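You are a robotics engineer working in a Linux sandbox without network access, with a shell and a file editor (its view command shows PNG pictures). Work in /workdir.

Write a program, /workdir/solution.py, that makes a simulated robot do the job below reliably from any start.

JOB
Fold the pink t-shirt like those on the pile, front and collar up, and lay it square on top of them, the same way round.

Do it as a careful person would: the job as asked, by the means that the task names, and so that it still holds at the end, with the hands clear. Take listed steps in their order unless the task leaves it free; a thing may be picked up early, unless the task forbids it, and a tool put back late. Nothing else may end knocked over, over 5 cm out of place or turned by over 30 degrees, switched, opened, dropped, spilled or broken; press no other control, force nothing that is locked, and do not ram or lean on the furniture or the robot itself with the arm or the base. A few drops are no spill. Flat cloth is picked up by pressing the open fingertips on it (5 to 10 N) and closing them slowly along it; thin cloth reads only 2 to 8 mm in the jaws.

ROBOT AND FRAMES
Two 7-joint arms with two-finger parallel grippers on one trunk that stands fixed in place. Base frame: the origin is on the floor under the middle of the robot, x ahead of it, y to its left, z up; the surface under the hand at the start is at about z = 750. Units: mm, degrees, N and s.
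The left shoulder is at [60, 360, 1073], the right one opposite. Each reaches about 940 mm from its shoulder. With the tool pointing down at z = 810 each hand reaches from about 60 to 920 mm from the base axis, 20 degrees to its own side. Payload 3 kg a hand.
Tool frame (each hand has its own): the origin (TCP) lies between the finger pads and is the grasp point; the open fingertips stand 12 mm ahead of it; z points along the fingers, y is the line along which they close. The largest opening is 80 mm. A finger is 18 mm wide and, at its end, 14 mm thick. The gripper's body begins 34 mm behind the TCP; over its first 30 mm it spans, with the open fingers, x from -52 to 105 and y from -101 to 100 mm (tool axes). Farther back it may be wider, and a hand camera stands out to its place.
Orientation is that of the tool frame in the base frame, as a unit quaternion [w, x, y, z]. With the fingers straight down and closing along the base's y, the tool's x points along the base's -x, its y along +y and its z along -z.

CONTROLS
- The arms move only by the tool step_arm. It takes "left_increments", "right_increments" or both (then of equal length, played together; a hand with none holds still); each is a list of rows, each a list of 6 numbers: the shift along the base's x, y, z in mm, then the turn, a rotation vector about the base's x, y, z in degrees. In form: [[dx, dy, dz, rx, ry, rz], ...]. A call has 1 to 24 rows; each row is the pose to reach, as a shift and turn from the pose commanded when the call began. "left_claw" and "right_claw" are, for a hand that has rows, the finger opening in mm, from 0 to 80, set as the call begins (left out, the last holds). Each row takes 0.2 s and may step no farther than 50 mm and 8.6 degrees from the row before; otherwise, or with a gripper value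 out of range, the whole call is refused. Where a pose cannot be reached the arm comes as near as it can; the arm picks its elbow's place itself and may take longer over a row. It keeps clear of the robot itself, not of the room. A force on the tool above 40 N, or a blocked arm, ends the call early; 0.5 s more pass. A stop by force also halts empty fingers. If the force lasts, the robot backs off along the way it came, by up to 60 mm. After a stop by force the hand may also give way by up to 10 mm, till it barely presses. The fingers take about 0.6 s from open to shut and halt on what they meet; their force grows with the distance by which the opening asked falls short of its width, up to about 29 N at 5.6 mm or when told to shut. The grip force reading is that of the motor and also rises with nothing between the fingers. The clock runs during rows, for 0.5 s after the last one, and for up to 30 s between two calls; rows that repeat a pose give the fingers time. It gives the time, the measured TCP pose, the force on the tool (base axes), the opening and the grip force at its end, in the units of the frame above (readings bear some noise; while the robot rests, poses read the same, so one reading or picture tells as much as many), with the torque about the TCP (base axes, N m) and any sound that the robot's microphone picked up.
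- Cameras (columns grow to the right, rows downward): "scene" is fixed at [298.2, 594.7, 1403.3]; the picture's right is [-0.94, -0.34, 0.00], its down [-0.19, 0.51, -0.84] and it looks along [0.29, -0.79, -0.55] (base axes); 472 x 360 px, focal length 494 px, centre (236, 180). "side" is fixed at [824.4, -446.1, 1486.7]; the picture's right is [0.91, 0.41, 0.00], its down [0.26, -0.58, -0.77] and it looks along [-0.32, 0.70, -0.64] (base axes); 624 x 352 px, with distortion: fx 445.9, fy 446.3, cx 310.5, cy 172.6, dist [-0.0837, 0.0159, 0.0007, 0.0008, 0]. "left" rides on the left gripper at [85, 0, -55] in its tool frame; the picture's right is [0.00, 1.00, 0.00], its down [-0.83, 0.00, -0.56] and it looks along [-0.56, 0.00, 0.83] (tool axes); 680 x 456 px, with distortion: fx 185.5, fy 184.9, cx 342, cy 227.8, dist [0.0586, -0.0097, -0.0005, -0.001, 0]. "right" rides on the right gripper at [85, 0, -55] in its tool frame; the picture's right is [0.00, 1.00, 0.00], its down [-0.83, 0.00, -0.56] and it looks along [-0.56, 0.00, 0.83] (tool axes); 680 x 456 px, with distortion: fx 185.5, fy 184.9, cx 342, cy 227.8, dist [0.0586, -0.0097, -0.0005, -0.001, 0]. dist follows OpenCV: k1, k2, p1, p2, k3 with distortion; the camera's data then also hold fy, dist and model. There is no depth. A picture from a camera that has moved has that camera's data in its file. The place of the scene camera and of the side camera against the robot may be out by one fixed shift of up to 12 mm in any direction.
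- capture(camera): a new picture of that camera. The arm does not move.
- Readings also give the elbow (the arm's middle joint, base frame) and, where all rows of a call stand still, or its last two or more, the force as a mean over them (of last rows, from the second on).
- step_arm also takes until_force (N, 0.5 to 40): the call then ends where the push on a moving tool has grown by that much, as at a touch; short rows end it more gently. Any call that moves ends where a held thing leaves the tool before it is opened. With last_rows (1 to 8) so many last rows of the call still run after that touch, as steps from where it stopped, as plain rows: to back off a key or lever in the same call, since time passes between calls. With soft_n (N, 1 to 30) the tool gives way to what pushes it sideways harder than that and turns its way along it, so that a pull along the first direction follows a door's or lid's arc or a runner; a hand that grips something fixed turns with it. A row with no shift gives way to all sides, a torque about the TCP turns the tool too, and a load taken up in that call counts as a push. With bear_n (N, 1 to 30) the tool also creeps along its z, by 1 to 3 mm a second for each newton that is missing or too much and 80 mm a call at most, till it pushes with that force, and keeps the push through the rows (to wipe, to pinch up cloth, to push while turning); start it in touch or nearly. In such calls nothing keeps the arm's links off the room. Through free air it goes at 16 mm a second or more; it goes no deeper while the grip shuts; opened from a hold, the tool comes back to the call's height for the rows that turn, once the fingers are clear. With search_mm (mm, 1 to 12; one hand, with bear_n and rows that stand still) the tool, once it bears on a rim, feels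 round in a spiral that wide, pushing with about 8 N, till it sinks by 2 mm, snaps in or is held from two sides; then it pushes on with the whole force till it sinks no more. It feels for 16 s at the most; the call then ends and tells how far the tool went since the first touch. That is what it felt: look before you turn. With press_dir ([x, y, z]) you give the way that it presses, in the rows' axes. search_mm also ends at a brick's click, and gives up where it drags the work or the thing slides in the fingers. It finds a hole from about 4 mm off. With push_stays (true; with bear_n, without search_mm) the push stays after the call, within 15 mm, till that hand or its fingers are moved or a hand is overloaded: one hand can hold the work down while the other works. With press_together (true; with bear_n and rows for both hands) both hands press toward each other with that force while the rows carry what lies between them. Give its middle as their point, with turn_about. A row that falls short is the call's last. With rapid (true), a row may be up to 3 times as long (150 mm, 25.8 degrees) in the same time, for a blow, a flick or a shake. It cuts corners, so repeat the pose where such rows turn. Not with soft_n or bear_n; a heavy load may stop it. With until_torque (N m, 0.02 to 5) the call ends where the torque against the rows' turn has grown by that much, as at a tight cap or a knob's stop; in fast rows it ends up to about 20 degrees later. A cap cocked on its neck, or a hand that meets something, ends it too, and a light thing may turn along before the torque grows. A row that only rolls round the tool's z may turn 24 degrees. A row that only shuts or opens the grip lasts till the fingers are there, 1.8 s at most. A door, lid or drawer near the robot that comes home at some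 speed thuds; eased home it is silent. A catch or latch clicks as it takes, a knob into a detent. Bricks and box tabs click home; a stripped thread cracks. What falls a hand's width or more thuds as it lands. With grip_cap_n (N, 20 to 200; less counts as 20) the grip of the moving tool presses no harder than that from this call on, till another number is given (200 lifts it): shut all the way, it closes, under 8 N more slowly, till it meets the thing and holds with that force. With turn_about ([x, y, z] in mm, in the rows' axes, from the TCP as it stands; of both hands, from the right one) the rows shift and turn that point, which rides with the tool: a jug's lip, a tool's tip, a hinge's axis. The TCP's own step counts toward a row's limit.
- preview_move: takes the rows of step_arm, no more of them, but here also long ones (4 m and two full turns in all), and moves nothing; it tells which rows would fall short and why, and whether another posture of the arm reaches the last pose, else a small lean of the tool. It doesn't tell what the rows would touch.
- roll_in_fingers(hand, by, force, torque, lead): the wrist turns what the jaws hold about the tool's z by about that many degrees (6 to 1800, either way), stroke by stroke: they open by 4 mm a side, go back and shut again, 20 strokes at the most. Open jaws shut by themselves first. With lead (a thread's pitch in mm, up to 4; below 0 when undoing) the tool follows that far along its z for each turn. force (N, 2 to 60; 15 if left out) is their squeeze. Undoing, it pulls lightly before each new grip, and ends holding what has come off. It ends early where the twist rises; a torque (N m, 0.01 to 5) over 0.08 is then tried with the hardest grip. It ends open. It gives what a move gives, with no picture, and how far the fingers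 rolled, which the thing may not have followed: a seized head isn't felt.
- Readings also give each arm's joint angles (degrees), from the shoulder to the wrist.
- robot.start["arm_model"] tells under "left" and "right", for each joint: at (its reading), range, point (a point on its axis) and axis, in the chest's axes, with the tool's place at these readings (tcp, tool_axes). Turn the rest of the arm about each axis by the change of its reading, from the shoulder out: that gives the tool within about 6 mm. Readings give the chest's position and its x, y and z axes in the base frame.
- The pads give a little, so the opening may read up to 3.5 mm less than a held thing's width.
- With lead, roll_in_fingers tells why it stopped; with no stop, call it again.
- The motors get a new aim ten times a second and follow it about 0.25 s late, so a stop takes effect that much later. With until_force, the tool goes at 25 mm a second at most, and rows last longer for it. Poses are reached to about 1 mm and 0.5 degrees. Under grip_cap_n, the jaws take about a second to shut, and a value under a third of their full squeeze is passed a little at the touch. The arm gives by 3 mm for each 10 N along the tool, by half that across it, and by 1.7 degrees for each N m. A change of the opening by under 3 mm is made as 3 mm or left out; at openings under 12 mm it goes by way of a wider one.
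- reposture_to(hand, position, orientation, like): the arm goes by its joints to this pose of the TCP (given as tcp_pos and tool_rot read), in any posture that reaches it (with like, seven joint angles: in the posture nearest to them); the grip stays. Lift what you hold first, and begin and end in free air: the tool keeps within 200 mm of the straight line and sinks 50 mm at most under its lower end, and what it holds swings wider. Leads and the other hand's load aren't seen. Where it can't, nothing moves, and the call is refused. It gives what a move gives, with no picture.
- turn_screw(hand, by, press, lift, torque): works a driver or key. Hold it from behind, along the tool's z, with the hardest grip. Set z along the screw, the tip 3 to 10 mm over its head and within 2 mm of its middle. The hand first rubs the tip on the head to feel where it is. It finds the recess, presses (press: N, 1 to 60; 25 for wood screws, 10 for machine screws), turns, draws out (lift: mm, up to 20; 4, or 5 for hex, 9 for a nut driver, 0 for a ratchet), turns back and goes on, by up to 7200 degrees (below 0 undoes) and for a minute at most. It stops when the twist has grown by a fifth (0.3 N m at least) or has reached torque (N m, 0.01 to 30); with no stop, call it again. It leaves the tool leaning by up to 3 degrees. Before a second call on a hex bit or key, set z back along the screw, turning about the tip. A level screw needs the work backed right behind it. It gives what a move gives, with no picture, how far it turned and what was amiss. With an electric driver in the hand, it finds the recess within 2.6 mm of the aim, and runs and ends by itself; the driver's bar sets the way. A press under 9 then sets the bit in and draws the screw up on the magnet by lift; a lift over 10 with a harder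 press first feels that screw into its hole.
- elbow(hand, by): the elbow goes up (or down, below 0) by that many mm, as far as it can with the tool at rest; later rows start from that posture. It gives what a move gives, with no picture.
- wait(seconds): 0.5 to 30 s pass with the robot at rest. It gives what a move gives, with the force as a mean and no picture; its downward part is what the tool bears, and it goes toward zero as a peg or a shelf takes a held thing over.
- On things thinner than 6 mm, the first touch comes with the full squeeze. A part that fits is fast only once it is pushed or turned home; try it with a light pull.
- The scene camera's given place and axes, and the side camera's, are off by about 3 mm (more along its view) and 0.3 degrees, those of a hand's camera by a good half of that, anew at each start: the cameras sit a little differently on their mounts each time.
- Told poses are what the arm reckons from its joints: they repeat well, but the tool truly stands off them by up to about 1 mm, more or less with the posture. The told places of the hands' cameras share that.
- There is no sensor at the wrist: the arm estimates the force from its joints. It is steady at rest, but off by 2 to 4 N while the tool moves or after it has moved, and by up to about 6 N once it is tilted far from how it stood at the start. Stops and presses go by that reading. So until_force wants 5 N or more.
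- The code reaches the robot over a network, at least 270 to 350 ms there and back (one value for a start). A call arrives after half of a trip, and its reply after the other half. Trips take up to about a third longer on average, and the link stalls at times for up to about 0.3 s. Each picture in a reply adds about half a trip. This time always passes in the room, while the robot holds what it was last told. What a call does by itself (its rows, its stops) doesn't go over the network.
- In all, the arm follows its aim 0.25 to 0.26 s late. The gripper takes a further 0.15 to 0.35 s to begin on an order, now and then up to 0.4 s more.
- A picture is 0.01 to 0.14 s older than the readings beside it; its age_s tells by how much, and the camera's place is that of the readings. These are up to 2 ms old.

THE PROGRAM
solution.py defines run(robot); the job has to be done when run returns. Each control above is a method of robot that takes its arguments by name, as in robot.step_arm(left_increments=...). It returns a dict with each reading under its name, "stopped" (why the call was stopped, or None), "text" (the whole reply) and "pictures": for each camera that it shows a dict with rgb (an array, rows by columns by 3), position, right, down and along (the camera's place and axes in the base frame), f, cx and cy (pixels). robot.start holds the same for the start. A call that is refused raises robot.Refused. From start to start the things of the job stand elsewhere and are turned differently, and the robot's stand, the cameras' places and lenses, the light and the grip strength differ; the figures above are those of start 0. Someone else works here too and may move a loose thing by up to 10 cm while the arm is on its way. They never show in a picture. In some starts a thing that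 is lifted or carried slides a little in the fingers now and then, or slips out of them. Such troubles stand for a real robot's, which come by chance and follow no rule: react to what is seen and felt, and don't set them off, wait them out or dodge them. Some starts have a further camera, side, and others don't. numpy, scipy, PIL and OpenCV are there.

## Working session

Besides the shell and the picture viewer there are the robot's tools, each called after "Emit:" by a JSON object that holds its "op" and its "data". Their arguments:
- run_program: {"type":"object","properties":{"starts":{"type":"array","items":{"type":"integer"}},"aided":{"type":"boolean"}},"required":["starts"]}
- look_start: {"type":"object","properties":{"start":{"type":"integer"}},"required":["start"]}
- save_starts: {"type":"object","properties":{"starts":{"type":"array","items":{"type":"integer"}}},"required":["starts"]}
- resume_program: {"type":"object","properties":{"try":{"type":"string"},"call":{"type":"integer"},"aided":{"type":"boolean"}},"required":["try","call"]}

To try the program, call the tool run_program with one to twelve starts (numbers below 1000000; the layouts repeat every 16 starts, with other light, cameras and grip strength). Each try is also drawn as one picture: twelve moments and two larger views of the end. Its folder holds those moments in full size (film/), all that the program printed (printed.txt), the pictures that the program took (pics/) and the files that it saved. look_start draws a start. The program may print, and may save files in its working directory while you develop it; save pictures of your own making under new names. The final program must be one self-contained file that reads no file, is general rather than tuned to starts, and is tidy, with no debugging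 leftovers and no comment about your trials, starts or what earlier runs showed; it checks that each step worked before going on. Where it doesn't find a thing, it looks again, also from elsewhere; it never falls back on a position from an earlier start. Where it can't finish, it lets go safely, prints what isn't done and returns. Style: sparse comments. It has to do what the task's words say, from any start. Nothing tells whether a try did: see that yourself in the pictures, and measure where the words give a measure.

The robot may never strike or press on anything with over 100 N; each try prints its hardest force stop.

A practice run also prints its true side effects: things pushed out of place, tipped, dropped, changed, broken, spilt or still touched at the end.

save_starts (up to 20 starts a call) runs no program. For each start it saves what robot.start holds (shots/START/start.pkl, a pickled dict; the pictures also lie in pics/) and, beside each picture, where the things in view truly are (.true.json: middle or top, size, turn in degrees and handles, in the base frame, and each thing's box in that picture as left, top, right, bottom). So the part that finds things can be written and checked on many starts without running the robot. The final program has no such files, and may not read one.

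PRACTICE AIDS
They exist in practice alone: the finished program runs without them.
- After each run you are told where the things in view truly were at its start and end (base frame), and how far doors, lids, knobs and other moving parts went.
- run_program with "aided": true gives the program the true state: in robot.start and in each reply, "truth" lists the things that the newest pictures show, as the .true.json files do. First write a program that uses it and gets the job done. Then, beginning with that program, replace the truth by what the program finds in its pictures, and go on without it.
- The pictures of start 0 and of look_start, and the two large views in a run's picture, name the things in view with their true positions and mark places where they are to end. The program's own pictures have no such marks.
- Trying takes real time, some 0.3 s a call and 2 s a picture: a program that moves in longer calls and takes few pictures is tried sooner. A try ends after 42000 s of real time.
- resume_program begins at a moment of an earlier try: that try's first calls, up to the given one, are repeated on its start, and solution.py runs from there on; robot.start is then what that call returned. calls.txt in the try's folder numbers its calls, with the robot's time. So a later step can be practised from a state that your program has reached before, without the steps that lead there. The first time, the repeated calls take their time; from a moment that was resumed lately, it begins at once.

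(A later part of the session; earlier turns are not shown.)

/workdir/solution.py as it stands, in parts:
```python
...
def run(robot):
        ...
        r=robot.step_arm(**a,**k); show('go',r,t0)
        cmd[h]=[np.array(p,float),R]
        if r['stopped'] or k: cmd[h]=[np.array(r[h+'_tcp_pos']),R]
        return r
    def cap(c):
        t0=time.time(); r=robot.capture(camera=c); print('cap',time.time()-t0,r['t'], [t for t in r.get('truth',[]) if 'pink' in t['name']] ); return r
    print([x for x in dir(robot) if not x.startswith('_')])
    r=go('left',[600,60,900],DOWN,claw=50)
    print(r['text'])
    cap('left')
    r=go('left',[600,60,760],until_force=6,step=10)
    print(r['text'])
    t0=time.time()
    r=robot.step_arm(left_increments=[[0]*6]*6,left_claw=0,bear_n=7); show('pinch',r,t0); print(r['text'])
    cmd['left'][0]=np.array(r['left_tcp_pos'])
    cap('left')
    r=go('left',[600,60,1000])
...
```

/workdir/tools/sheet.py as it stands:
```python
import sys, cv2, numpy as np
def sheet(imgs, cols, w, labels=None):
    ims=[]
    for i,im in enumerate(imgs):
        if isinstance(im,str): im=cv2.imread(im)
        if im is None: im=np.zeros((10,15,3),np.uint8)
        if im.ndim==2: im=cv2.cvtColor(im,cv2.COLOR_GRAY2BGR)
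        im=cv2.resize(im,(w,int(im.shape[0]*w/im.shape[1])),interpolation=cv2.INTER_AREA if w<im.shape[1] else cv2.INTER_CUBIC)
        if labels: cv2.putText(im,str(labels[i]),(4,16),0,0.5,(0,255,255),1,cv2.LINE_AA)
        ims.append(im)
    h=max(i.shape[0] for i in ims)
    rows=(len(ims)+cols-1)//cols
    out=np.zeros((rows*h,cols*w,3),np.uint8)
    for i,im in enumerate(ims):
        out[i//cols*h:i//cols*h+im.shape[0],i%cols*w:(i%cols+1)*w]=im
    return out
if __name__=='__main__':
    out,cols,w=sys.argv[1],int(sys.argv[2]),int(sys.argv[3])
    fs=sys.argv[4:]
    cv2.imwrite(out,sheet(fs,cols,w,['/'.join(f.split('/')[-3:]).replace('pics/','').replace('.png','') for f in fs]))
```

```bash
cd /workdir; sed -i "s/print('cap',time.time()-t0,r\['t'\], /print('cap',time.time()-t0,list(r),/" solution.py; sed -i "s/^    print(r\['text'\])$//" solution.py; ls -R runs | head -30; cat runs/002_start0/calls.txt
```

```text
runs:
002_start0

runs/002_start0:
calls.txt
film
film.png
pics
printed.txt
solution.py

runs/002_start0/film:
00_0s.png
01_0s.png
02_0s.png
03_0s.png
04_0s.png
05_0s.png
06_3s.png
07_3s.png
08_3s.png
09_3s.png
10_3s.png
11_3s.png

runs/002_start0/pics:
000_left.json
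000_left.png
000_right.json
000_right.png
1 2.3 s step_arm
2 2.7 s capture
```

Emit:
{"op": "run_program", "data": {"starts": [0], "aided": true}}

```text
start 0: the program ran to its end; ended at 25 s after 15 calls; force stops 0; side effects: pink tee is still touched; picture: runs/003_start0/film.png
truly, at the start (base frame, mm): pink t-shirt middle [602.0, 41.0, 772.0], its own corners (two of the hem, then the upper outer ends) [[549.0, 24.0, 753.0], [607.0, 46.0, 752.0], [627.0, -25.0, 751.0], [574.0, 160.0, 751.0]], the middle of its top edge [652.0, 69.0, 752.0], 22% lying open; folded teal t-shirt middle [540.0, -415.0, 781.0], turned -89.0 degrees; folded cream t-shirt middle [550.0, -411.0, 760.0], turned -91.0 degrees; perforated press basket middle [605.0, -660.0, 775.0], turned -90.0 degrees; light switch rocker middle [986.0, 200.0, 1193.0], turned to 7.0 degrees (shut -7.0, open 7.0)
truly, at the end (base frame, mm): pink t-shirt middle [612.0, 63.0, 1112.0], its own corners (two of the hem, then the upper outer ends) [[601.0, 53.0, 1072.0], [604.0, 40.0, 1066.0], [577.0, 6.0, 1031.0], [630.0, 133.0, 940.0]], the middle of its top edge [652.0, 32.0, 1032.0], 13% lying open; folded teal t-shirt middle [540.0, -415.0, 781.0], turned -89.0 degrees; folded cream t-shirt middle [550.0, -411.0, 760.0], turned -91.0 degrees; light switch rocker middle [986.0, 200.0, 1193.0], turned to 7.0 degrees (shut -7.0, open 7.0); perforated press basket middle [605.0, -660.0, 775.0], turned -90.0 degrees
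truly, parts that move: light switch rocker turns from -7 (shut) to 7 (open) degrees: 7 at the start, 7 to 7 on the way, 7 at the end
651.0, 45.0, 782.0]}]
cap 11.18345332145691 ['stopped', 'text', 'taken', 'truth', 'pictures'] [{'name': 'pink t-shirt', 'centre': [610.0, 66.0, 864.0], 'corners': [[530.0, 39.0, 900.0], [611.0, -5.0, 796.0], [713.0, 20.0, 779.0], [586.0, 178.0, 780.0]], 'top_z': 998.0, 'own_corners': [[599.0, 55.0, 824.0], [604.0, 43.0, 817.0], [581.0, 6.0, 781.0], [589.0, 166.0, 751.0]], 'lies_open': 0.14, 'neck': [651.0, 44.0, 782.0]}]
go real 40.8 22.4 None [] {'left_tcp_pos': [598.9, 59.9, 1247.5], 'left_force': [0.0, 0.4, -1.2], 'left_finger_gap': 5.8, 'left_grip_force': 5.6, 'right_tcp_pos': [618.4, -301.6, 1040.0], 'right_force': [1.3, -1.0, -0.4], 'right_finger_gap': 80.0, 'right_grip_force': 0.0}
cap 9.035362243652344 ['stopped', 'text', 'taken', 'truth', 'pictures'] [{'name': 'pink t-shirt', 'centre': [612.0, 64.0, 1112.0], 'corners': [[529.0, 42.0, 1149.0], [571.0, -1.0, 1041.0], [712.0, -1.0, 1033.0], [615.0, 156.0, 967.0]], 'top_z': 1248.0, 'own_corners': [[602.0, 54.0, 1072.0], [606.0, 42.0, 1066.0], [579.0, 6.0, 1031.0], [630.0, 136.0, 941.0]], 'lies_open': 0.14, 'neck': [654.0, 35.0, 1032.0]}]
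cap 12.144637823104858 ['stopped', 'text', 'taken', 'truth', 'pictures'] [{'name': 'pink t-shirt', 'centre': [612.0, 63.0, 1112.0], 'corners': [[529.0, 43.0, 1149.0], [579.0, -4.0, 1045.0], [710.0, -4.0, 1033.0], [606.0, 155.0, 980.0]], 'top_z': 1248.0, 'own_corners': [[601.0, 52.0, 1072.0], [604.0, 40.0, 1066.0], [577.0, 6.0, 1031.0], [629.0, 131.0, 940.0]], 'lies_open': 0.13, 'neck': [652.0, 32.0, 1033.0]}]
cap 8.67073655128479 ['stopped', 'text', 'taken', 'truth', 'pictures'] [{'name': 'pink t-shirt', 'centre': [612.0, 62.0, 1112.0], 'corners': [[556.0, 131.0, 1069.0], [579.0, -3.0, 1045.0], [709.0, -6.0, 1034.0], [608.0, 154.0, 980.0]], 'top_z': 1248.0, 'own_corners': [[601.0, 52.0, 1072.0], [604.0, 40.0, 1066.0], [577.0, 6.0, 1031.0], [631.0, 131.0, 940.0]], 'lies_open': 0.13, 'neck': [652.0, 31.0, 1033.0]}]
cap 10.40044116973877 ['stopped', 'text', 'taken', 'truth', 'pictures'] [{'name': 'pink t-shirt', 'centre': [612.0, 63.0, 1112.0], 'corners': [[529.0, 43.0, 1149.0], [580.0, -3.0, 1045.0], [710.0, -4.0, 1033.0], [590.0, 160.0, 1008.0]], 'top_z': 1248.0, 'own_corners': [[601.0, 53.0, 1072.0], [605.0, 41.0, 1066.0], [577.0, 7.0, 1031.0], [630.0, 133.0, 941.0]], 'lies_open': 0.13, 'neck': [652.0, 32.0, 1032.0]}]
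left hand would fall short: row 1, 2 (row 1: the arm is stretched; short by 209.0 mm and 0.0 degrees; no clear posture reaches the last pose from here)
```

```bash
cd /workdir; cut -c1-330 runs/003_start0/printed.txt; cat runs/003_start0/calls.txt; ls runs/003_start0/pics; python3 tools/sheet.py v/a.png 3 600 $(ls runs/003_start0/pics/*.png | grep -v 000_)
```

```text
['Refused', 'start']
go real 6.6 2.4 None [] {'left_tcp_pos': [600.2, 59.6, 900.2], 'left_force': [-0.6, 0.9, 1.2], 'left_finger_gap': 49.9, 'left_grip_force': 0.0, 'right_tcp_pos': [618.2, -301.6, 1040.0], 'right_force': [0.1, 0.6, -1.2], 'right_finger_gap': 80.0, 'right_grip_force': 0.0}
cap 2.902157783508301 ['stopped', 'text', 'taken', 'truth', 'pictures'] [{'name': 'pink t-shirt', 'centre': [602.0, 41.0, 772.0], 'corners': [[490.0, 38.0, 765.0], [593.0, -54.0, 767.0], [712.0, 57.0, 760.0], [563.0, 163.0, 755.0]], 'top_z': 815.0, 'own_corners': [[549.0, 24.0, 753.0], [607.0, 46.0, 752.0], [627.0, -25.0, 751.0]
go real 144.5 9.2 stopped in row 14 (left hand): the force on the tool changed by as much as was asked; the commanded pose now lies on the row's line, as far along as the tool got [] {'left_tcp_pos': [601.0, 59.9, 779.4], 'left_force': [-1.2, 0.2, 4.0], 'left_finger_gap': 49.9, 'left_grip_force': 0.1, 'right_tcp_pos': [618.1, -3
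pinch real 211.3 16.1 None [] {'left_tcp_pos': [600.8, 59.5, 777.6], 'left_force': [0.5, 0.5, 7.2], 'left_mean force': [0.52, 0.45, 7.22], 'left_finger_gap': 6.4, 'left_grip_force': 6.6, 'right_tcp_pos': [618.1, -301.7, 1040.1], 'right_force': [0.1, 0.0, 0.3], 'right_mean force': [0.14, 0.01, 0.26], 'right_finger_gap': 80.0, 'ri
t: 16.1
left_tcp_pos: [600.8, 59.5, 777.6]
left_tool_rot: [0.003, 0.001, 1.0, -0.002]
left_force: [0.5, 0.5, 7.2]
left_mean force: [0.52, 0.45, 7.22]
left_wrist_torque: [-0.13, 0.03, 0.08]
left_finger_gap: 6.4
left_grip_force: 6.6
left_joint angles: [20.6, 38.6, 8.2, 110.5, -10.0, 31.1, 35.5]
left_elbow: [299.8, 257.0, 1268.9]
right_tcp_pos: [618.1, -301.7, 1040.1]
right_tool_rot: [0.0, 0.0, 1.0, 0.0]
right_force: [0.1, 0.0, 0.3]
right_mean force: [0.14, 0.01, 0.26]
right_wrist_torque: [0.03, -0.14, -0.09]
right_finger_gap: 80.0
right_grip_force: 0.1
right_joint angles: [4.6, 4.0, 1.4, 118.2, -0.1, 57.8, 6.1]
right_elbow: [163.9, -349.9, 1382.0]
left joints allow a turn about the tool's z of: [270.0, -120.0]
chest position: [-0.1, -0.0, 1073.1]
chest axes: [[1.0, 0.0, 0.0001], [0.0, 1.0, 0.0], [-0.0001, 0.0, 1.0]]
cap 13.843470335006714 ['stopped', 'text', 'taken', 'truth', 'pictures'] [{'name': 'pink t-shirt', 'centre': [603.0, 44.0, 765.0], 'corners': [[483.0, 42.0, 763.0], [622.0, -47.0, 753.0], [714.0, 58.0, 761.0], [563.0, 164.0, 754.0]], 'top_z': 808.0, 'own_corners': [[546.0, 29.0, 752.0], [609.0, 48.0, 751.0], [627.0, -26.0, 751.0
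go real 62.0 18.6 None [] {'left_tcp_pos': [599.5, 61.1, 997.7], 'left_force': [1.2, -0.1, 0.2], 'left_finger_gap': 5.8, 'left_grip_force': 5.8, 'right_tcp_pos': [618.5, -301.6, 1039.8], 'right_force': [-0.3, -0.4, 0.3], 'right_finger_gap': 80.0, 'right_grip_force': 0.0}
cap 7.136123895645142 ['stopped', 'text', 'taken', 'truth', 'pictures'] [{'name': 'pink t-shirt', 'centre': [610.0, 68.0, 864.0], 'corners': [[530.0, 41.0, 900.0], [611.0, -2.0, 795.0], [714.0, 21.0, 779.0], [588.0, 180.0, 781.0]], 'top_z': 998.0, 'own_corners': [[599.0, 57.0, 824.0], [604.0, 46.0, 817.0], [581.0, 10.0, 780.0], 
cap 9.190772533416748 ['stopped', 'text', 'taken', 'truth', 'pictures'] [{'name': 'pink t-shirt', 'centre': [610.0, 67.0, 864.0], 'corners': [[530.0, 39.0, 900.0], [586.0, -4.0, 795.0], [714.0, 21.0, 779.0], [587.0, 179.0, 780.0]], 'top_z': 998.0, 'own_corners': [[599.0, 55.0, 824.0], [604.0, 44.0, 817.0], [582.0, 6.0, 781.0], [
cap 11.18345332145691 ['stopped', 'text', 'taken', 'truth', 'pictures'] [{'name': 'pink t-shirt', 'centre': [610.0, 66.0, 864.0], 'corners': [[530.0, 39.0, 900.0], [611.0, -5.0, 796.0], [713.0, 20.0, 779.0], [586.0, 178.0, 780.0]], 'top_z': 998.0, 'own_corners': [[599.0, 55.0, 824.0], [604.0, 43.0, 817.0], [581.0, 6.0, 781.0], [
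go real 40.8 22.4 None [] {'left_tcp_pos': [598.9, 59.9, 1247.5], 'left_force': [0.0, 0.4, -1.2], 'left_finger_gap': 5.8, 'left_grip_force': 5.6, 'right_tcp_pos': [618.4, -301.6, 1040.0], 'right_force': [1.3, -1.0, -0.4], 'right_finger_gap': 80.0, 'right_grip_force': 0.0}
cap 9.035362243652344 ['stopped', 'text', 'taken', 'truth', 'pictures'] [{'name': 'pink t-shirt', 'centre': [612.0, 64.0, 1112.0], 'corners': [[529.0, 42.0, 1149.0], [571.0, -1.0, 1041.0], [712.0, -1.0, 1033.0], [615.0, 156.0, 967.0]], 'top_z': 1248.0, 'own_corners': [[602.0, 54.0, 1072.0], [606.0, 42.0, 1066.0], [579.0, 6.0, 10
cap 12.144637823104858 ['stopped', 'text', 'taken', 'truth', 'pictures'] [{'name': 'pink t-shirt', 'centre': [612.0, 63.0, 1112.0], 'corners': [[529.0, 43.0, 1149.0], [579.0, -4.0, 1045.0], [710.0, -4.0, 1033.0], [606.0, 155.0, 980.0]], 'top_z': 1248.0, 'own_corners': [[601.0, 52.0, 1072.0], [604.0, 40.0, 1066.0], [577.0, 6.0, 1
cap 8.67073655128479 ['stopped', 'text', 'taken', 'truth', 'pictures'] [{'name': 'pink t-shirt', 'centre': [612.0, 62.0, 1112.0], 'corners': [[556.0, 131.0, 1069.0], [579.0, -3.0, 1045.0], [709.0, -6.0, 1034.0], [608.0, 154.0, 980.0]], 'top_z': 1248.0, 'own_corners': [[601.0, 52.0, 1072.0], [604.0, 40.0, 1066.0], [577.0, 6.0, 10
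cap 10.40044116973877 ['stopped', 'text', 'taken', 'truth', 'pictures'] [{'name': 'pink t-shirt', 'centre': [612.0, 63.0, 1112.0], 'corners': [[529.0, 43.0, 1149.0], [580.0, -3.0, 1045.0], [710.0, -4.0, 1033.0], [590.0, 160.0, 1008.0]], 'top_z': 1248.0, 'own_corners': [[601.0, 53.0, 1072.0], [605.0, 41.0, 1066.0], [577.0, 7.0, 1
left hand would fall short: row 1, 2 (row 1: the arm is stretched; short by 209.0 mm and 0.0 degrees; no clear posture reaches the last pose from here)
1 2.4 s step_arm
2 2.7 s capture
3 9.2 s step_arm
4 16.1 s step_arm
5 16.5 s capture
6 18.6 s step_arm
7 18.9 s capture
8 19.5 s capture
9 20.1 s capture
10 22.4 s step_arm
11 22.8 s capture
12 23.4 s capture
13 24.0 s capture
14 24.6 s capture
15 25.1 s preview_move
000_left.json
000_left.png
000_right.json
000_right.png
000_scene.json
000_scene.png
000_side.json
000_side.png
002_left.json
002_left.png
007_left.json
007_left.png
009_right.json
009_right.png
010_scene.json
010_scene.png
011_side.json
011_side.png
013_right.json
013_right.png
014_scene.json
014_scene.png
015_side.json
015_side.png
016_left.json
016_left.png
```

View /workdir/v/a.png

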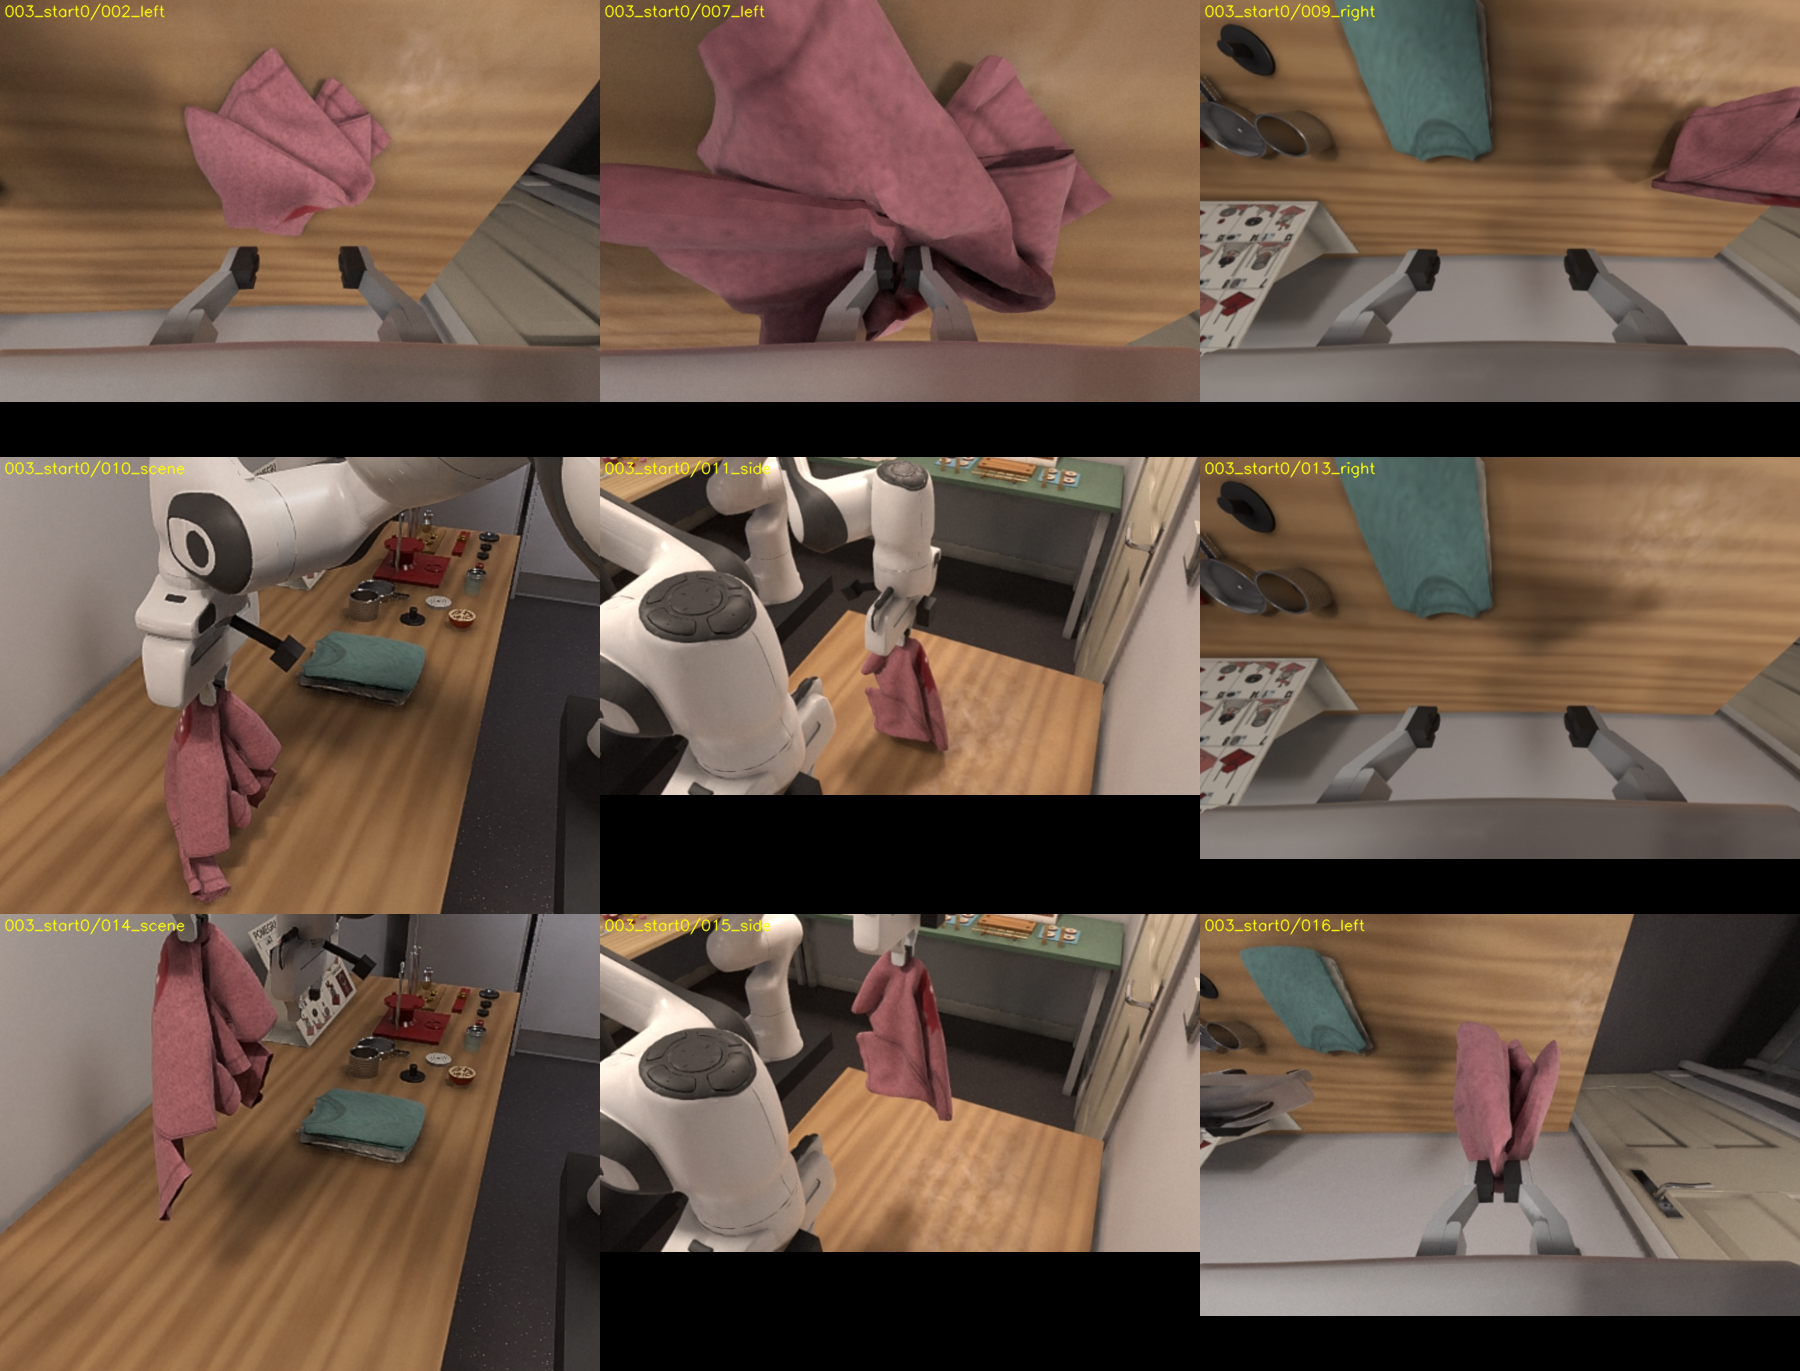

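View /workdir/runs/003_start0/film.png

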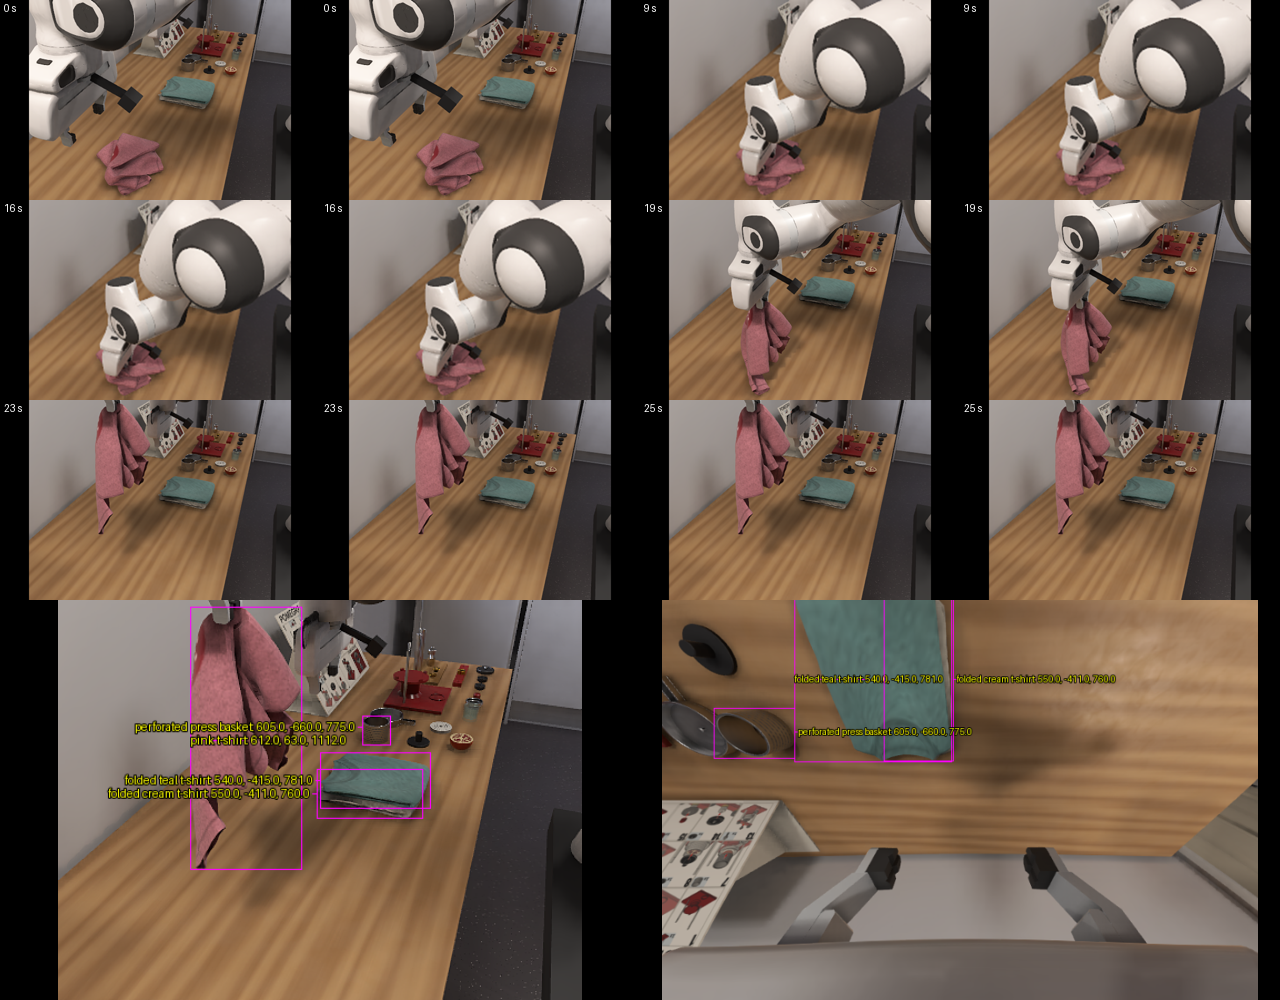

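```bash
cd /workdir
cat > tools/common.py <<'EOF'
import json, pickle, glob, numpy as np, cv2
def load_pic(png):
    d=json.load(open(png.replace('.png','.json')))
    for k in ('position','right','down','along','dist'):
        if k in d: d[k]=np.array(d[k],float)
    d['rgb']=cv2.imread(png)[:,:,::-1].copy()
    return d
def start(s): return pickle.load(open(f'/workdir/shots/{s}/start.pkl','rb'))
def truth(s):
    T={}
    for f in glob.glob(f'/workdir/shots/{s}/pics/*.true.json'):
        for t in json.load(open(f))['things']: T[t['name']]=t
    return T
def project(p,P):
    d=np.asarray(P,float)-p['position']
    z=d@p['along']; ok=z>1; z=np.where(ok,z,1)
    x=d@p['right']/z; y=d@p['down']/z
    r2=x*x+y*y
    if 'dist' in p:
        k1,k2,p1,p2,k3=p['dist']; g=1+r2*(k1+r2*(k2+r2*k3))
        x,y=x*g+2*p1*x*y+p2*(r2+2*x*x),y*g+p1*(r2+2*y*y)+2*p2*x*y
    ok&=r2<5.5
    return np.where(ok,p['cx']+p['f']*x,-99),np.where(ok,p['cy']+p.get('fy',p['f'])*y,-99)
def ortho(p,z,x0,x1,y0,y1,res=2):
    X,Y=np.meshgrid(np.arange(x1,x0,-res),np.arange(y1,y0,-res),indexing='ij')
    u,v=project(p,np.dstack([X,Y,np.full(X.shape,z)]))
    return cv2.remap(p['rgb'],u.astype('f4'),v.astype('f4'),cv2.INTER_CUBIC)
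EOF
cat > /tmp/a.py <<'EOF'
import sys; sys.path.insert(0,'tools')
from common import *; from sheet import sheet
ims=[];L=[]
for s in (0,3,4,5,8,15):
    d=start(s)
    for c in ('left','right'):
        im=ortho(d['pictures'][c],750,0,1400,-1000,800,3)[:,:,::-1].copy()
        for x in range(0,1400,200): cv2.line(im,(0,(1400-x)//3),(600,(1400-x)//3),(0,255,0),1)
        for y in range(-1000,800,200): cv2.line(im,((800-y)//3,0),((800-y)//3,470),(0,255,0) if y else (255,0,0),1)
        for y in (360,-360): cv2.circle(im,((800-y)//3,(1400-60)//3),800//3,(0,255,255),1)
        ims.append(im);L.append(f'{s} {c}')
cv2.imwrite('v/a.png',sheet(ims,4,450,L))
EOF
python3 /tmp/a.py
```

```text
(no output)
```

View /workdir/v/a.png

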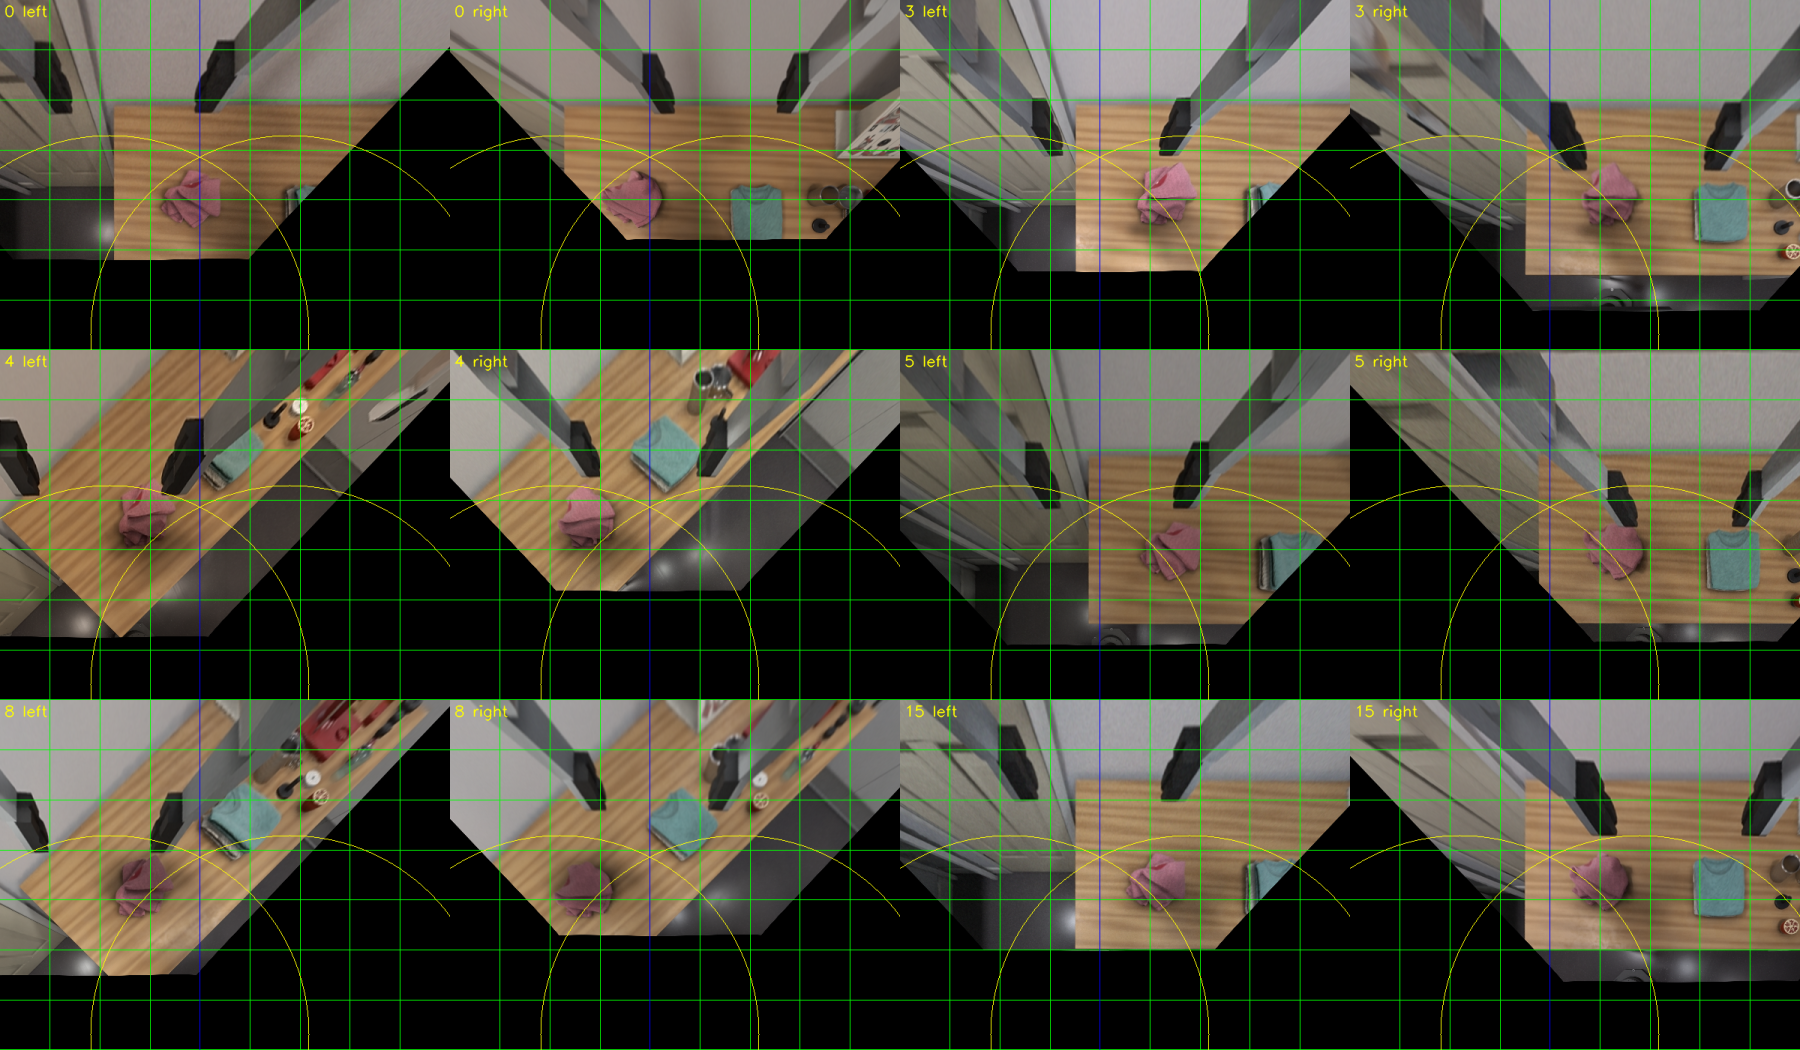

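```bash
cd /workdir; cat > src/base0.py <<'EOF'
import time, os, json
import numpy as np, cv2
from scipy.spatial.transform import Rotation as Rot
HANDS=('left','right')
DOWN = np.array([[-1.,0,0],[0,1,0],[0,0,-1]])
def q2R(q): return Rot.from_quat([q[1],q[2],q[3],q[0]]).as_matrix()
def tool(yaw=0,tilt=0):
    # tilt>0: fingers point ahead (away from the camera side)
    return Rot.from_euler('ZY',[yaw,-tilt],degrees=True).as_matrix()@DOWN
class Bot:
    def __init__(s,robot):
        s.r=robot; s.last=robot.start; s.truth=robot.start.get('truth'); s.t0=time.time()
        s.cmd={h:(np.array(robot.start[h+'_tcp_pos'],float),q2R(robot.start[h+'_tool_rot'])) for h in HANDS}
    def pos(s,h): return s.cmd[h][0].copy()
    def rows(s,legs,step=48,deg=8.3):
        # legs: list of dict hand->(p,R) or (dict,nrows)
        cur=dict(s.cmd); out=[]
        for leg in legs:
            n=1
            if isinstance(leg,tuple): leg,n=leg
            goal={h:(np.array(leg[h][0],float),cur[h][1] if leg[h][1] is None else leg[h][1]) if h in leg else cur[h] for h in HANDS}
            rv={h:Rot.from_matrix(goal[h][1]@cur[h][1].T).as_rotvec() for h in HANDS}
            for h in HANDS:
                n=max(n,int(np.ceil(np.linalg.norm(goal[h][0]-cur[h][0])/step)),int(np.ceil(np.degrees(np.linalg.norm(rv[h]))/deg)))
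            for i in range(1,n+1):
                out.append({h:(cur[h][0]+(goal[h][0]-cur[h][0])*i/n,Rot.from_rotvec(rv[h]*i/n).as_matrix()@cur[h][1]) for h in HANDS})
            cur=goal
        return out
    def go(s,legs,claw={},rapid=False,step=None,tag='',**opt):
        if isinstance(legs,dict): legs=[legs]
        hands={h for l in legs for h in (l[0] if isinstance(l,tuple) else l)}|set(claw)
        rows=s.rows(legs,step or (140 if rapid else 48),24 if rapid else 8.3)
        if rapid: opt['rapid']=True
        for i in range(0,len(rows),24):
            part=rows[i:i+24]; a={}
            for h in hands:
                p0,R0=s.cmd[h]
                a[h+'_increments']=[[float(v) for v in np.r_[w[h][0]-p0,Rot.from_matrix(w[h][1]@R0.T).as_rotvec(degrees=True)]] for w in part]
                if h in claw and i==0: a[h+'_claw']=float(claw[h])
            t=time.time(); tl=s.last.get('t',0)
            r=s.last=s.r.step_arm(**a,**opt)
            for h in hands:
                got=(np.array(r[h+'_tcp_pos'],float),q2R(r[h+'_tool_rot']))
                off=np.linalg.norm(got[0]-part[-1][h][0])
                s.cmd[h]=got if r['stopped'] or 'bear_n' in opt or off>12 else part[-1][h]
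            print('%s t=%.1f (+%.1f, %d rows, real %.0f)'%(tag,r['t'],r['t']-tl,len(part),time.time()-t),' | '.join('%s %s off %.0f f%s gap %.1f'%(h[0],np.round(r[h+'_tcp_pos']).astype(int).tolist(),np.linalg.norm(r[h+'_tcp_pos']-part[-1][h][0]),np.round(r[h+'_force']).astype(int).tolist(),r[h+'_finger_gap']) for h in sorted(hands)),(r['stopped'] or '')[:70],flush=True)
            if r['stopped']: break
        return r
    def cap(s,c):
        r=s.r.capture(camera=c)
        if r.get('truth'):
            s.truth=r['truth']
            for t in s.truth:
                if 'pink' in t['name']: s.shirt=t; print('  cap',c,'own',np.array(t['own_corners']).astype(int).tolist(),'neck',t['neck'],'open',t['lies_open'],'top',t['top_z'],flush=True)
        return r['pictures'][c]
EOF
cat > src/e1.py <<'EOF'
def run(robot):
    b=Bot(robot); print(os.getcwd(),time.ctime())
    key=round(robot.start['left_tcp_pos'][0])
    variant={554:'SS',599:'SH',608:'SS2'}.get(key,'short')
    print(variant)
    sh=[t for t in b.truth if 'pink' in t['name']][0]; b.shirt=sh
    L,R='left','right'
    def corner(i): return np.array(b.shirt['own_corners'][i],float)
    def pinch(h,p,yaw,other={}):
        Rr=tool(yaw)
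        b.go([{h:((p[0],p[1],880),Rr),**other},{h:((p[0],p[1],800),Rr)},({h:((p[0],p[1],780),Rr)},2)],claw={h:36},rapid=True,tag='above')
        b.go({h:((p[0],p[1],752),Rr)},until_force=6,step=5,tag='touch')
        r=b.go({h:b.cmd[h]},claw={h:0},tag='shut')
        if r[h+'_finger_gap']<0.8:
            print('MISSED')
            b.go({h:(b.pos(h)+[0,0,8],None)},claw={h:36})
            b.go({h:((p[0],p[1],752),Rr)},until_force=6,step=5,tag='touch')
            b.go([({h:b.cmd[h]},2)],claw={h:0},bear_n=7,tag='slow')
    def inward(i,d=18):
        p=corner(i); v=np.array(b.shirt['centre'])[:2]-p[:2]; v/=np.linalg.norm(v)
        return p[:2]+d*v
    if variant=='short':
        p=inward(3,10); pinch(R,p,0,{L:((400,350,1100),None)}); b.cap(R)
        b.go({R:((p[0],p[1],900),None)}); b.cap(R); print(time.ctime()); return
    cx=520 if key!=608 else 590
    pinch(L,inward(3,14),0); b.cap(L)
    look=((cx-30,-170,1100),tool(0,-12))
    b.go([{L:((cx,60,1000),None)},{L:((cx,-60,1420),None),R:((cx-30,-380,1100),tool(0,-12))},({},3)],rapid=True,step=90,tag='hang'); b.cap('scene'); b.cap('side')
    b.go([{L:((cx,-60,1340),None)},{L:((cx,400,1000),None),R:look}],tag='drag'); b.cap(R)
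    far=int(np.argmax([np.linalg.norm(corner(i)-b.pos(L)) for i in range(4)])); print('far',far)
    p=corner(far)[:2]+[0,18]
    pinch(R,p,0); b.cap(R)
    d=560
    b.go([{R:((cx,-150,1000),None),L:((cx,200,1100),None)},{R:((cx+150,-230,1200),None),L:((cx+150,270,1200),None)},({},2)],tag='diag'); b.cap('scene'); b.cap('side')
    for w in (30,60,90):
        r=b.go({R:((cx+150,-230-w/2,1200),None),L:((cx+150,270+w/2,1200),None)},tag='stretch')
        if abs(r['left_force'][1])>4 and abs(r['right_force'][1])>4: break
    b.cap('scene'); b.cap('side')
    yl,yr=b.pos(L)[1]-10,b.pos(R)[1]+10
    b.go([{R:((cx+150,yr,1120),None),L:((cx+150,yl,1120),None)},{R:((cx-170,yr,800),None),L:((cx-170,yl,800),None)}],tag='lay'); b.cap('scene'); b.cap('side')
    free=R if variant!='SH' else L
    y=b.pos(free)[1]
    b.go([({free:b.cmd[free]},4),{free:((cx-170,y,900),None)},{free:((cx,y*0.3,1150),tool(0,-12))}],claw={free:60},rapid=True,tag='look'); b.cap(free)
    pinch(free,corner(2)[:2]+[-16,0],90 if free==R else -90); b.cap(free)
    w=250 if variant!='SH' else 190
    b.go([{R:((cx,-200,1000),None),L:((cx,200,1000),None)},{R:((cx+150,20-w,1300),None),L:((cx+150,20+w,1300),None)},({},2)],tag='up'); b.cap('scene'); b.cap('side')
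    for e in (15,30,45):
        r=b.go({R:((cx+150,20-w-e,1300),None),L:((cx+150,20+w+e,1300),None)},tag='stretch')
        if abs(r['left_force'][1])>3 and abs(r['right_force'][1])>3: break
    b.cap('scene'); b.cap('side')
    yl,yr=b.pos(L)[1]-10,b.pos(R)[1]+10
    b.go([{R:((cx+190,yr,1200),None),L:((cx+190,yl,1200),None)},{R:((cx-200,yr,790),None),L:((cx-200,yl,790),None)}],tag='lay')
    b.go([({},4),{R:((cx-200,yr,900),None),L:((cx-200,yl,900),None)},{R:((cx,-150,1200),tool(0,-12)),L:((cx,200,1200),tool(0,-12))}],claw={L:60,R:60},rapid=True,tag='look')
    b.cap(L); b.cap(R); print(time.ctime())
EOF
cat src/base0.py src/e1.py > solution.py
cat > tools/dry.py <<'EOF'
# dry run of solution.py against a fake robot that only checks the call format
import sys, runpy, numpy as np
sys.path.insert(0,'/workdir/tools')
from common import *
from scipy.spatial.transform import Rotation as Rot
class Fake:
    class Refused(Exception): pass
    def __init__(s,n):
        s.start=start(n); s.start['truth']=list(truth(n).values()); s.st={k:v for k,v in s.start.items() if k not in('pictures',)}
    def step_arm(s,**a):
        k=3 if a.get('rapid') else 1; n=set()
        for h in('left','right'):
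            if h+'_increments' not in a: assert h+'_claw' not in a; continue
            rows=np.array(a[h+'_increments']); assert 1<=len(rows)<=24; n.add(len(rows))
            P=np.vstack([np.zeros(6),rows])
            assert np.linalg.norm(np.diff(P[:,:3],axis=0),axis=1).max()<=50*k
            Rr=Rot.from_rotvec(P[:,3:],degrees=True); assert np.degrees((Rr[1:]*Rr[:-1].inv()).magnitude()).max()<=8.6*k
            s.st[h+'_tcp_pos']=list(np.array(s.st[h+'_tcp_pos'])+rows[-1,:3])
            q=s.st[h+'_tool_rot']; q=(Rr[-1]*Rot.from_quat(q[1:]+q[:1])).as_quat(); s.st[h+'_tool_rot']=[q[3],q[0],q[1],q[2]]
            if h+'_claw' in a: s.st[h+'_finger_gap']=max(3,a[h+'_claw'])
        assert len(n)==1
        s.st['t']+=0.2*n.pop()+0.85
        return dict(s.st)
    def capture(s,camera):
        s.st['t']+=.5
        return dict(stopped=None,truth=s.start['truth'],pictures=s.start['pictures'])
if __name__=='__main__':
    for n in sys.argv[1:]: runpy.run_path('/workdir/solution.py')['run'](Fake(int(n)))
EOF
python3 tools/dry.py 0 12 7 | cut -c1-140 | grep -v cap | tail -32
```

```text
above t=1.9 (+1.9, 5 rows, real 0) l [564, 129, 780] off 0 f[0, 0, 0] gap 36.0 
touch t=3.9 (+2.1, 6 rows, real 0) l [564, 129, 752] off 0 f[0, 0, 0] gap 36.0 
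shut t=5.0 (+1.0, 1 rows, real 0) l [564, 129, 752] off 0 f[0, 0, 0] gap 3.0 
hang t=8.5 (+3.5, 11 rows, real 0) l [520, -60, 1420] off 0 f[0, 0, 0] gap 3.0 | r [490, -380, 1100] off 0 f[0, 0, 0] gap 80.0 
drag t=13.2 (+4.7, 14 rows, real 0) l [520, 400, 1000] off 0 f[0, 0, 0] gap 3.0 | r [490, -170, 1100] off 0 f[0, 0, 0] gap 80.0 
far 2
above t=15.7 (+2.6, 6 rows, real 0) r [643, -14, 780] off 0 f[0, 0, 0] gap 36.0 
touch t=17.8 (+2.0, 6 rows, real 0) r [643, -14, 752] off 0 f[0, 0, 0] gap 36.0 
shut t=18.8 (+1.1, 1 rows, real 0) r [643, -14, 752] off 0 f[0, 0, 0] gap 3.0 
diag t=23.2 (+4.4, 15 rows, real 0) l [670, 270, 1200] off 0 f[0, 0, 0] gap 3.0 | r [670, -230, 1200] off 0 f[0, 0, 0] gap 3.0 
stretch t=25.2 (+2.1, 1 rows, real 0) l [670, 285, 1200] off 0 f[0, 0, 0] gap 3.0 | r [670, -245, 1200] off 0 f[0, 0, 0] gap 3.0 
stretch t=26.3 (+1.1, 1 rows, real 0) l [670, 300, 1200] off 0 f[0, 0, 0] gap 3.0 | r [670, -260, 1200] off 0 f[0, 0, 0] gap 3.0 
stretch t=27.3 (+1.1, 1 rows, real 0) l [670, 315, 1200] off 0 f[0, 0, 0] gap 3.0 | r [670, -275, 1200] off 0 f[0, 0, 0] gap 3.0 
lay t=31.6 (+4.2, 12 rows, real 0) l [350, 305, 800] off 0 f[0, 0, 0] gap 3.0 | r [350, -265, 800] off 0 f[0, 0, 0] gap 3.0 
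look t=35.0 (+3.5, 8 rows, real 0) l [520, 92, 1150] off 0 f[0, 0, 0] gap 60.0 
above t=37.8 (+2.8, 7 rows, real 0) l [627, -32, 780] off 0 f[0, 0, 0] gap 36.0 
touch t=39.8 (+2.0, 6 rows, real 0) l [627, -32, 752] off 0 f[0, 0, 0] gap 36.0 
shut t=40.9 (+1.0, 1 rows, real 0) l [627, -32, 752] off 0 f[0, 0, 0] gap 3.0 
up t=45.8 (+5.0, 18 rows, real 0) l [670, 210, 1300] off 0 f[0, 0, 0] gap 3.0 | r [670, -170, 1300] off 0 f[0, 0, 0] gap 3.0 
stretch t=47.9 (+2.0, 1 rows, real 0) l [670, 225, 1300] off 0 f[0, 0, 0] gap 3.0 | r [670, -185, 1300] off 0 f[0, 0, 0] gap 3.0 
stretch t=48.9 (+1.0, 1 rows, real 0) l [670, 240, 1300] off 0 f[0, 0, 0] gap 3.0 | r [670, -200, 1300] off 0 f[0, 0, 0] gap 3.0 
stretch t=49.9 (+1.0, 1 rows, real 0) l [670, 255, 1300] off 0 f[0, 0, 0] gap 3.0 | r [670, -215, 1300] off 0 f[0, 0, 0] gap 3.0 
lay t=54.8 (+4.9, 15 rows, real 0) l [320, 245, 790] off 0 f[0, 0, 0] gap 3.0 | r [320, -205, 790] off 0 f[0, 0, 0] gap 3.0 
look t=57.4 (+2.6, 9 rows, real 0) l [520, 200, 1200] off 0 f[0, 0, 0] gap 60.0 | r [520, -150, 1200] off 0 f[0, 0, 0] gap 60.0 
Thu Dec 31 02:47:32 2026
/workdir Thu Dec 31 02:47:32 2026
short
above t=2.1 (+2.1, 6 rows, real 0) l [400, 350, 1100] off 0 f[0, 0, 0] gap 79.9 | r [526, -117, 780] off 0 f[0, 0, 0] gap 36.0 
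touch t=4.1 (+2.1, 6 rows, real 0) r [526, -117, 752] off 0 f[0, 0, 0] gap 36.0 
shut t=5.2 (+1.0, 1 rows, real 0) r [526, -117, 752] off 0 f[0, 0, 0] gap 3.0 
 t=7.3 (+2.2, 4 rows, real 0) r [526, -117, 900] off 0 f[0, 0, 0] gap 3.0 
Thu Dec 31 02:47:32 2026
```

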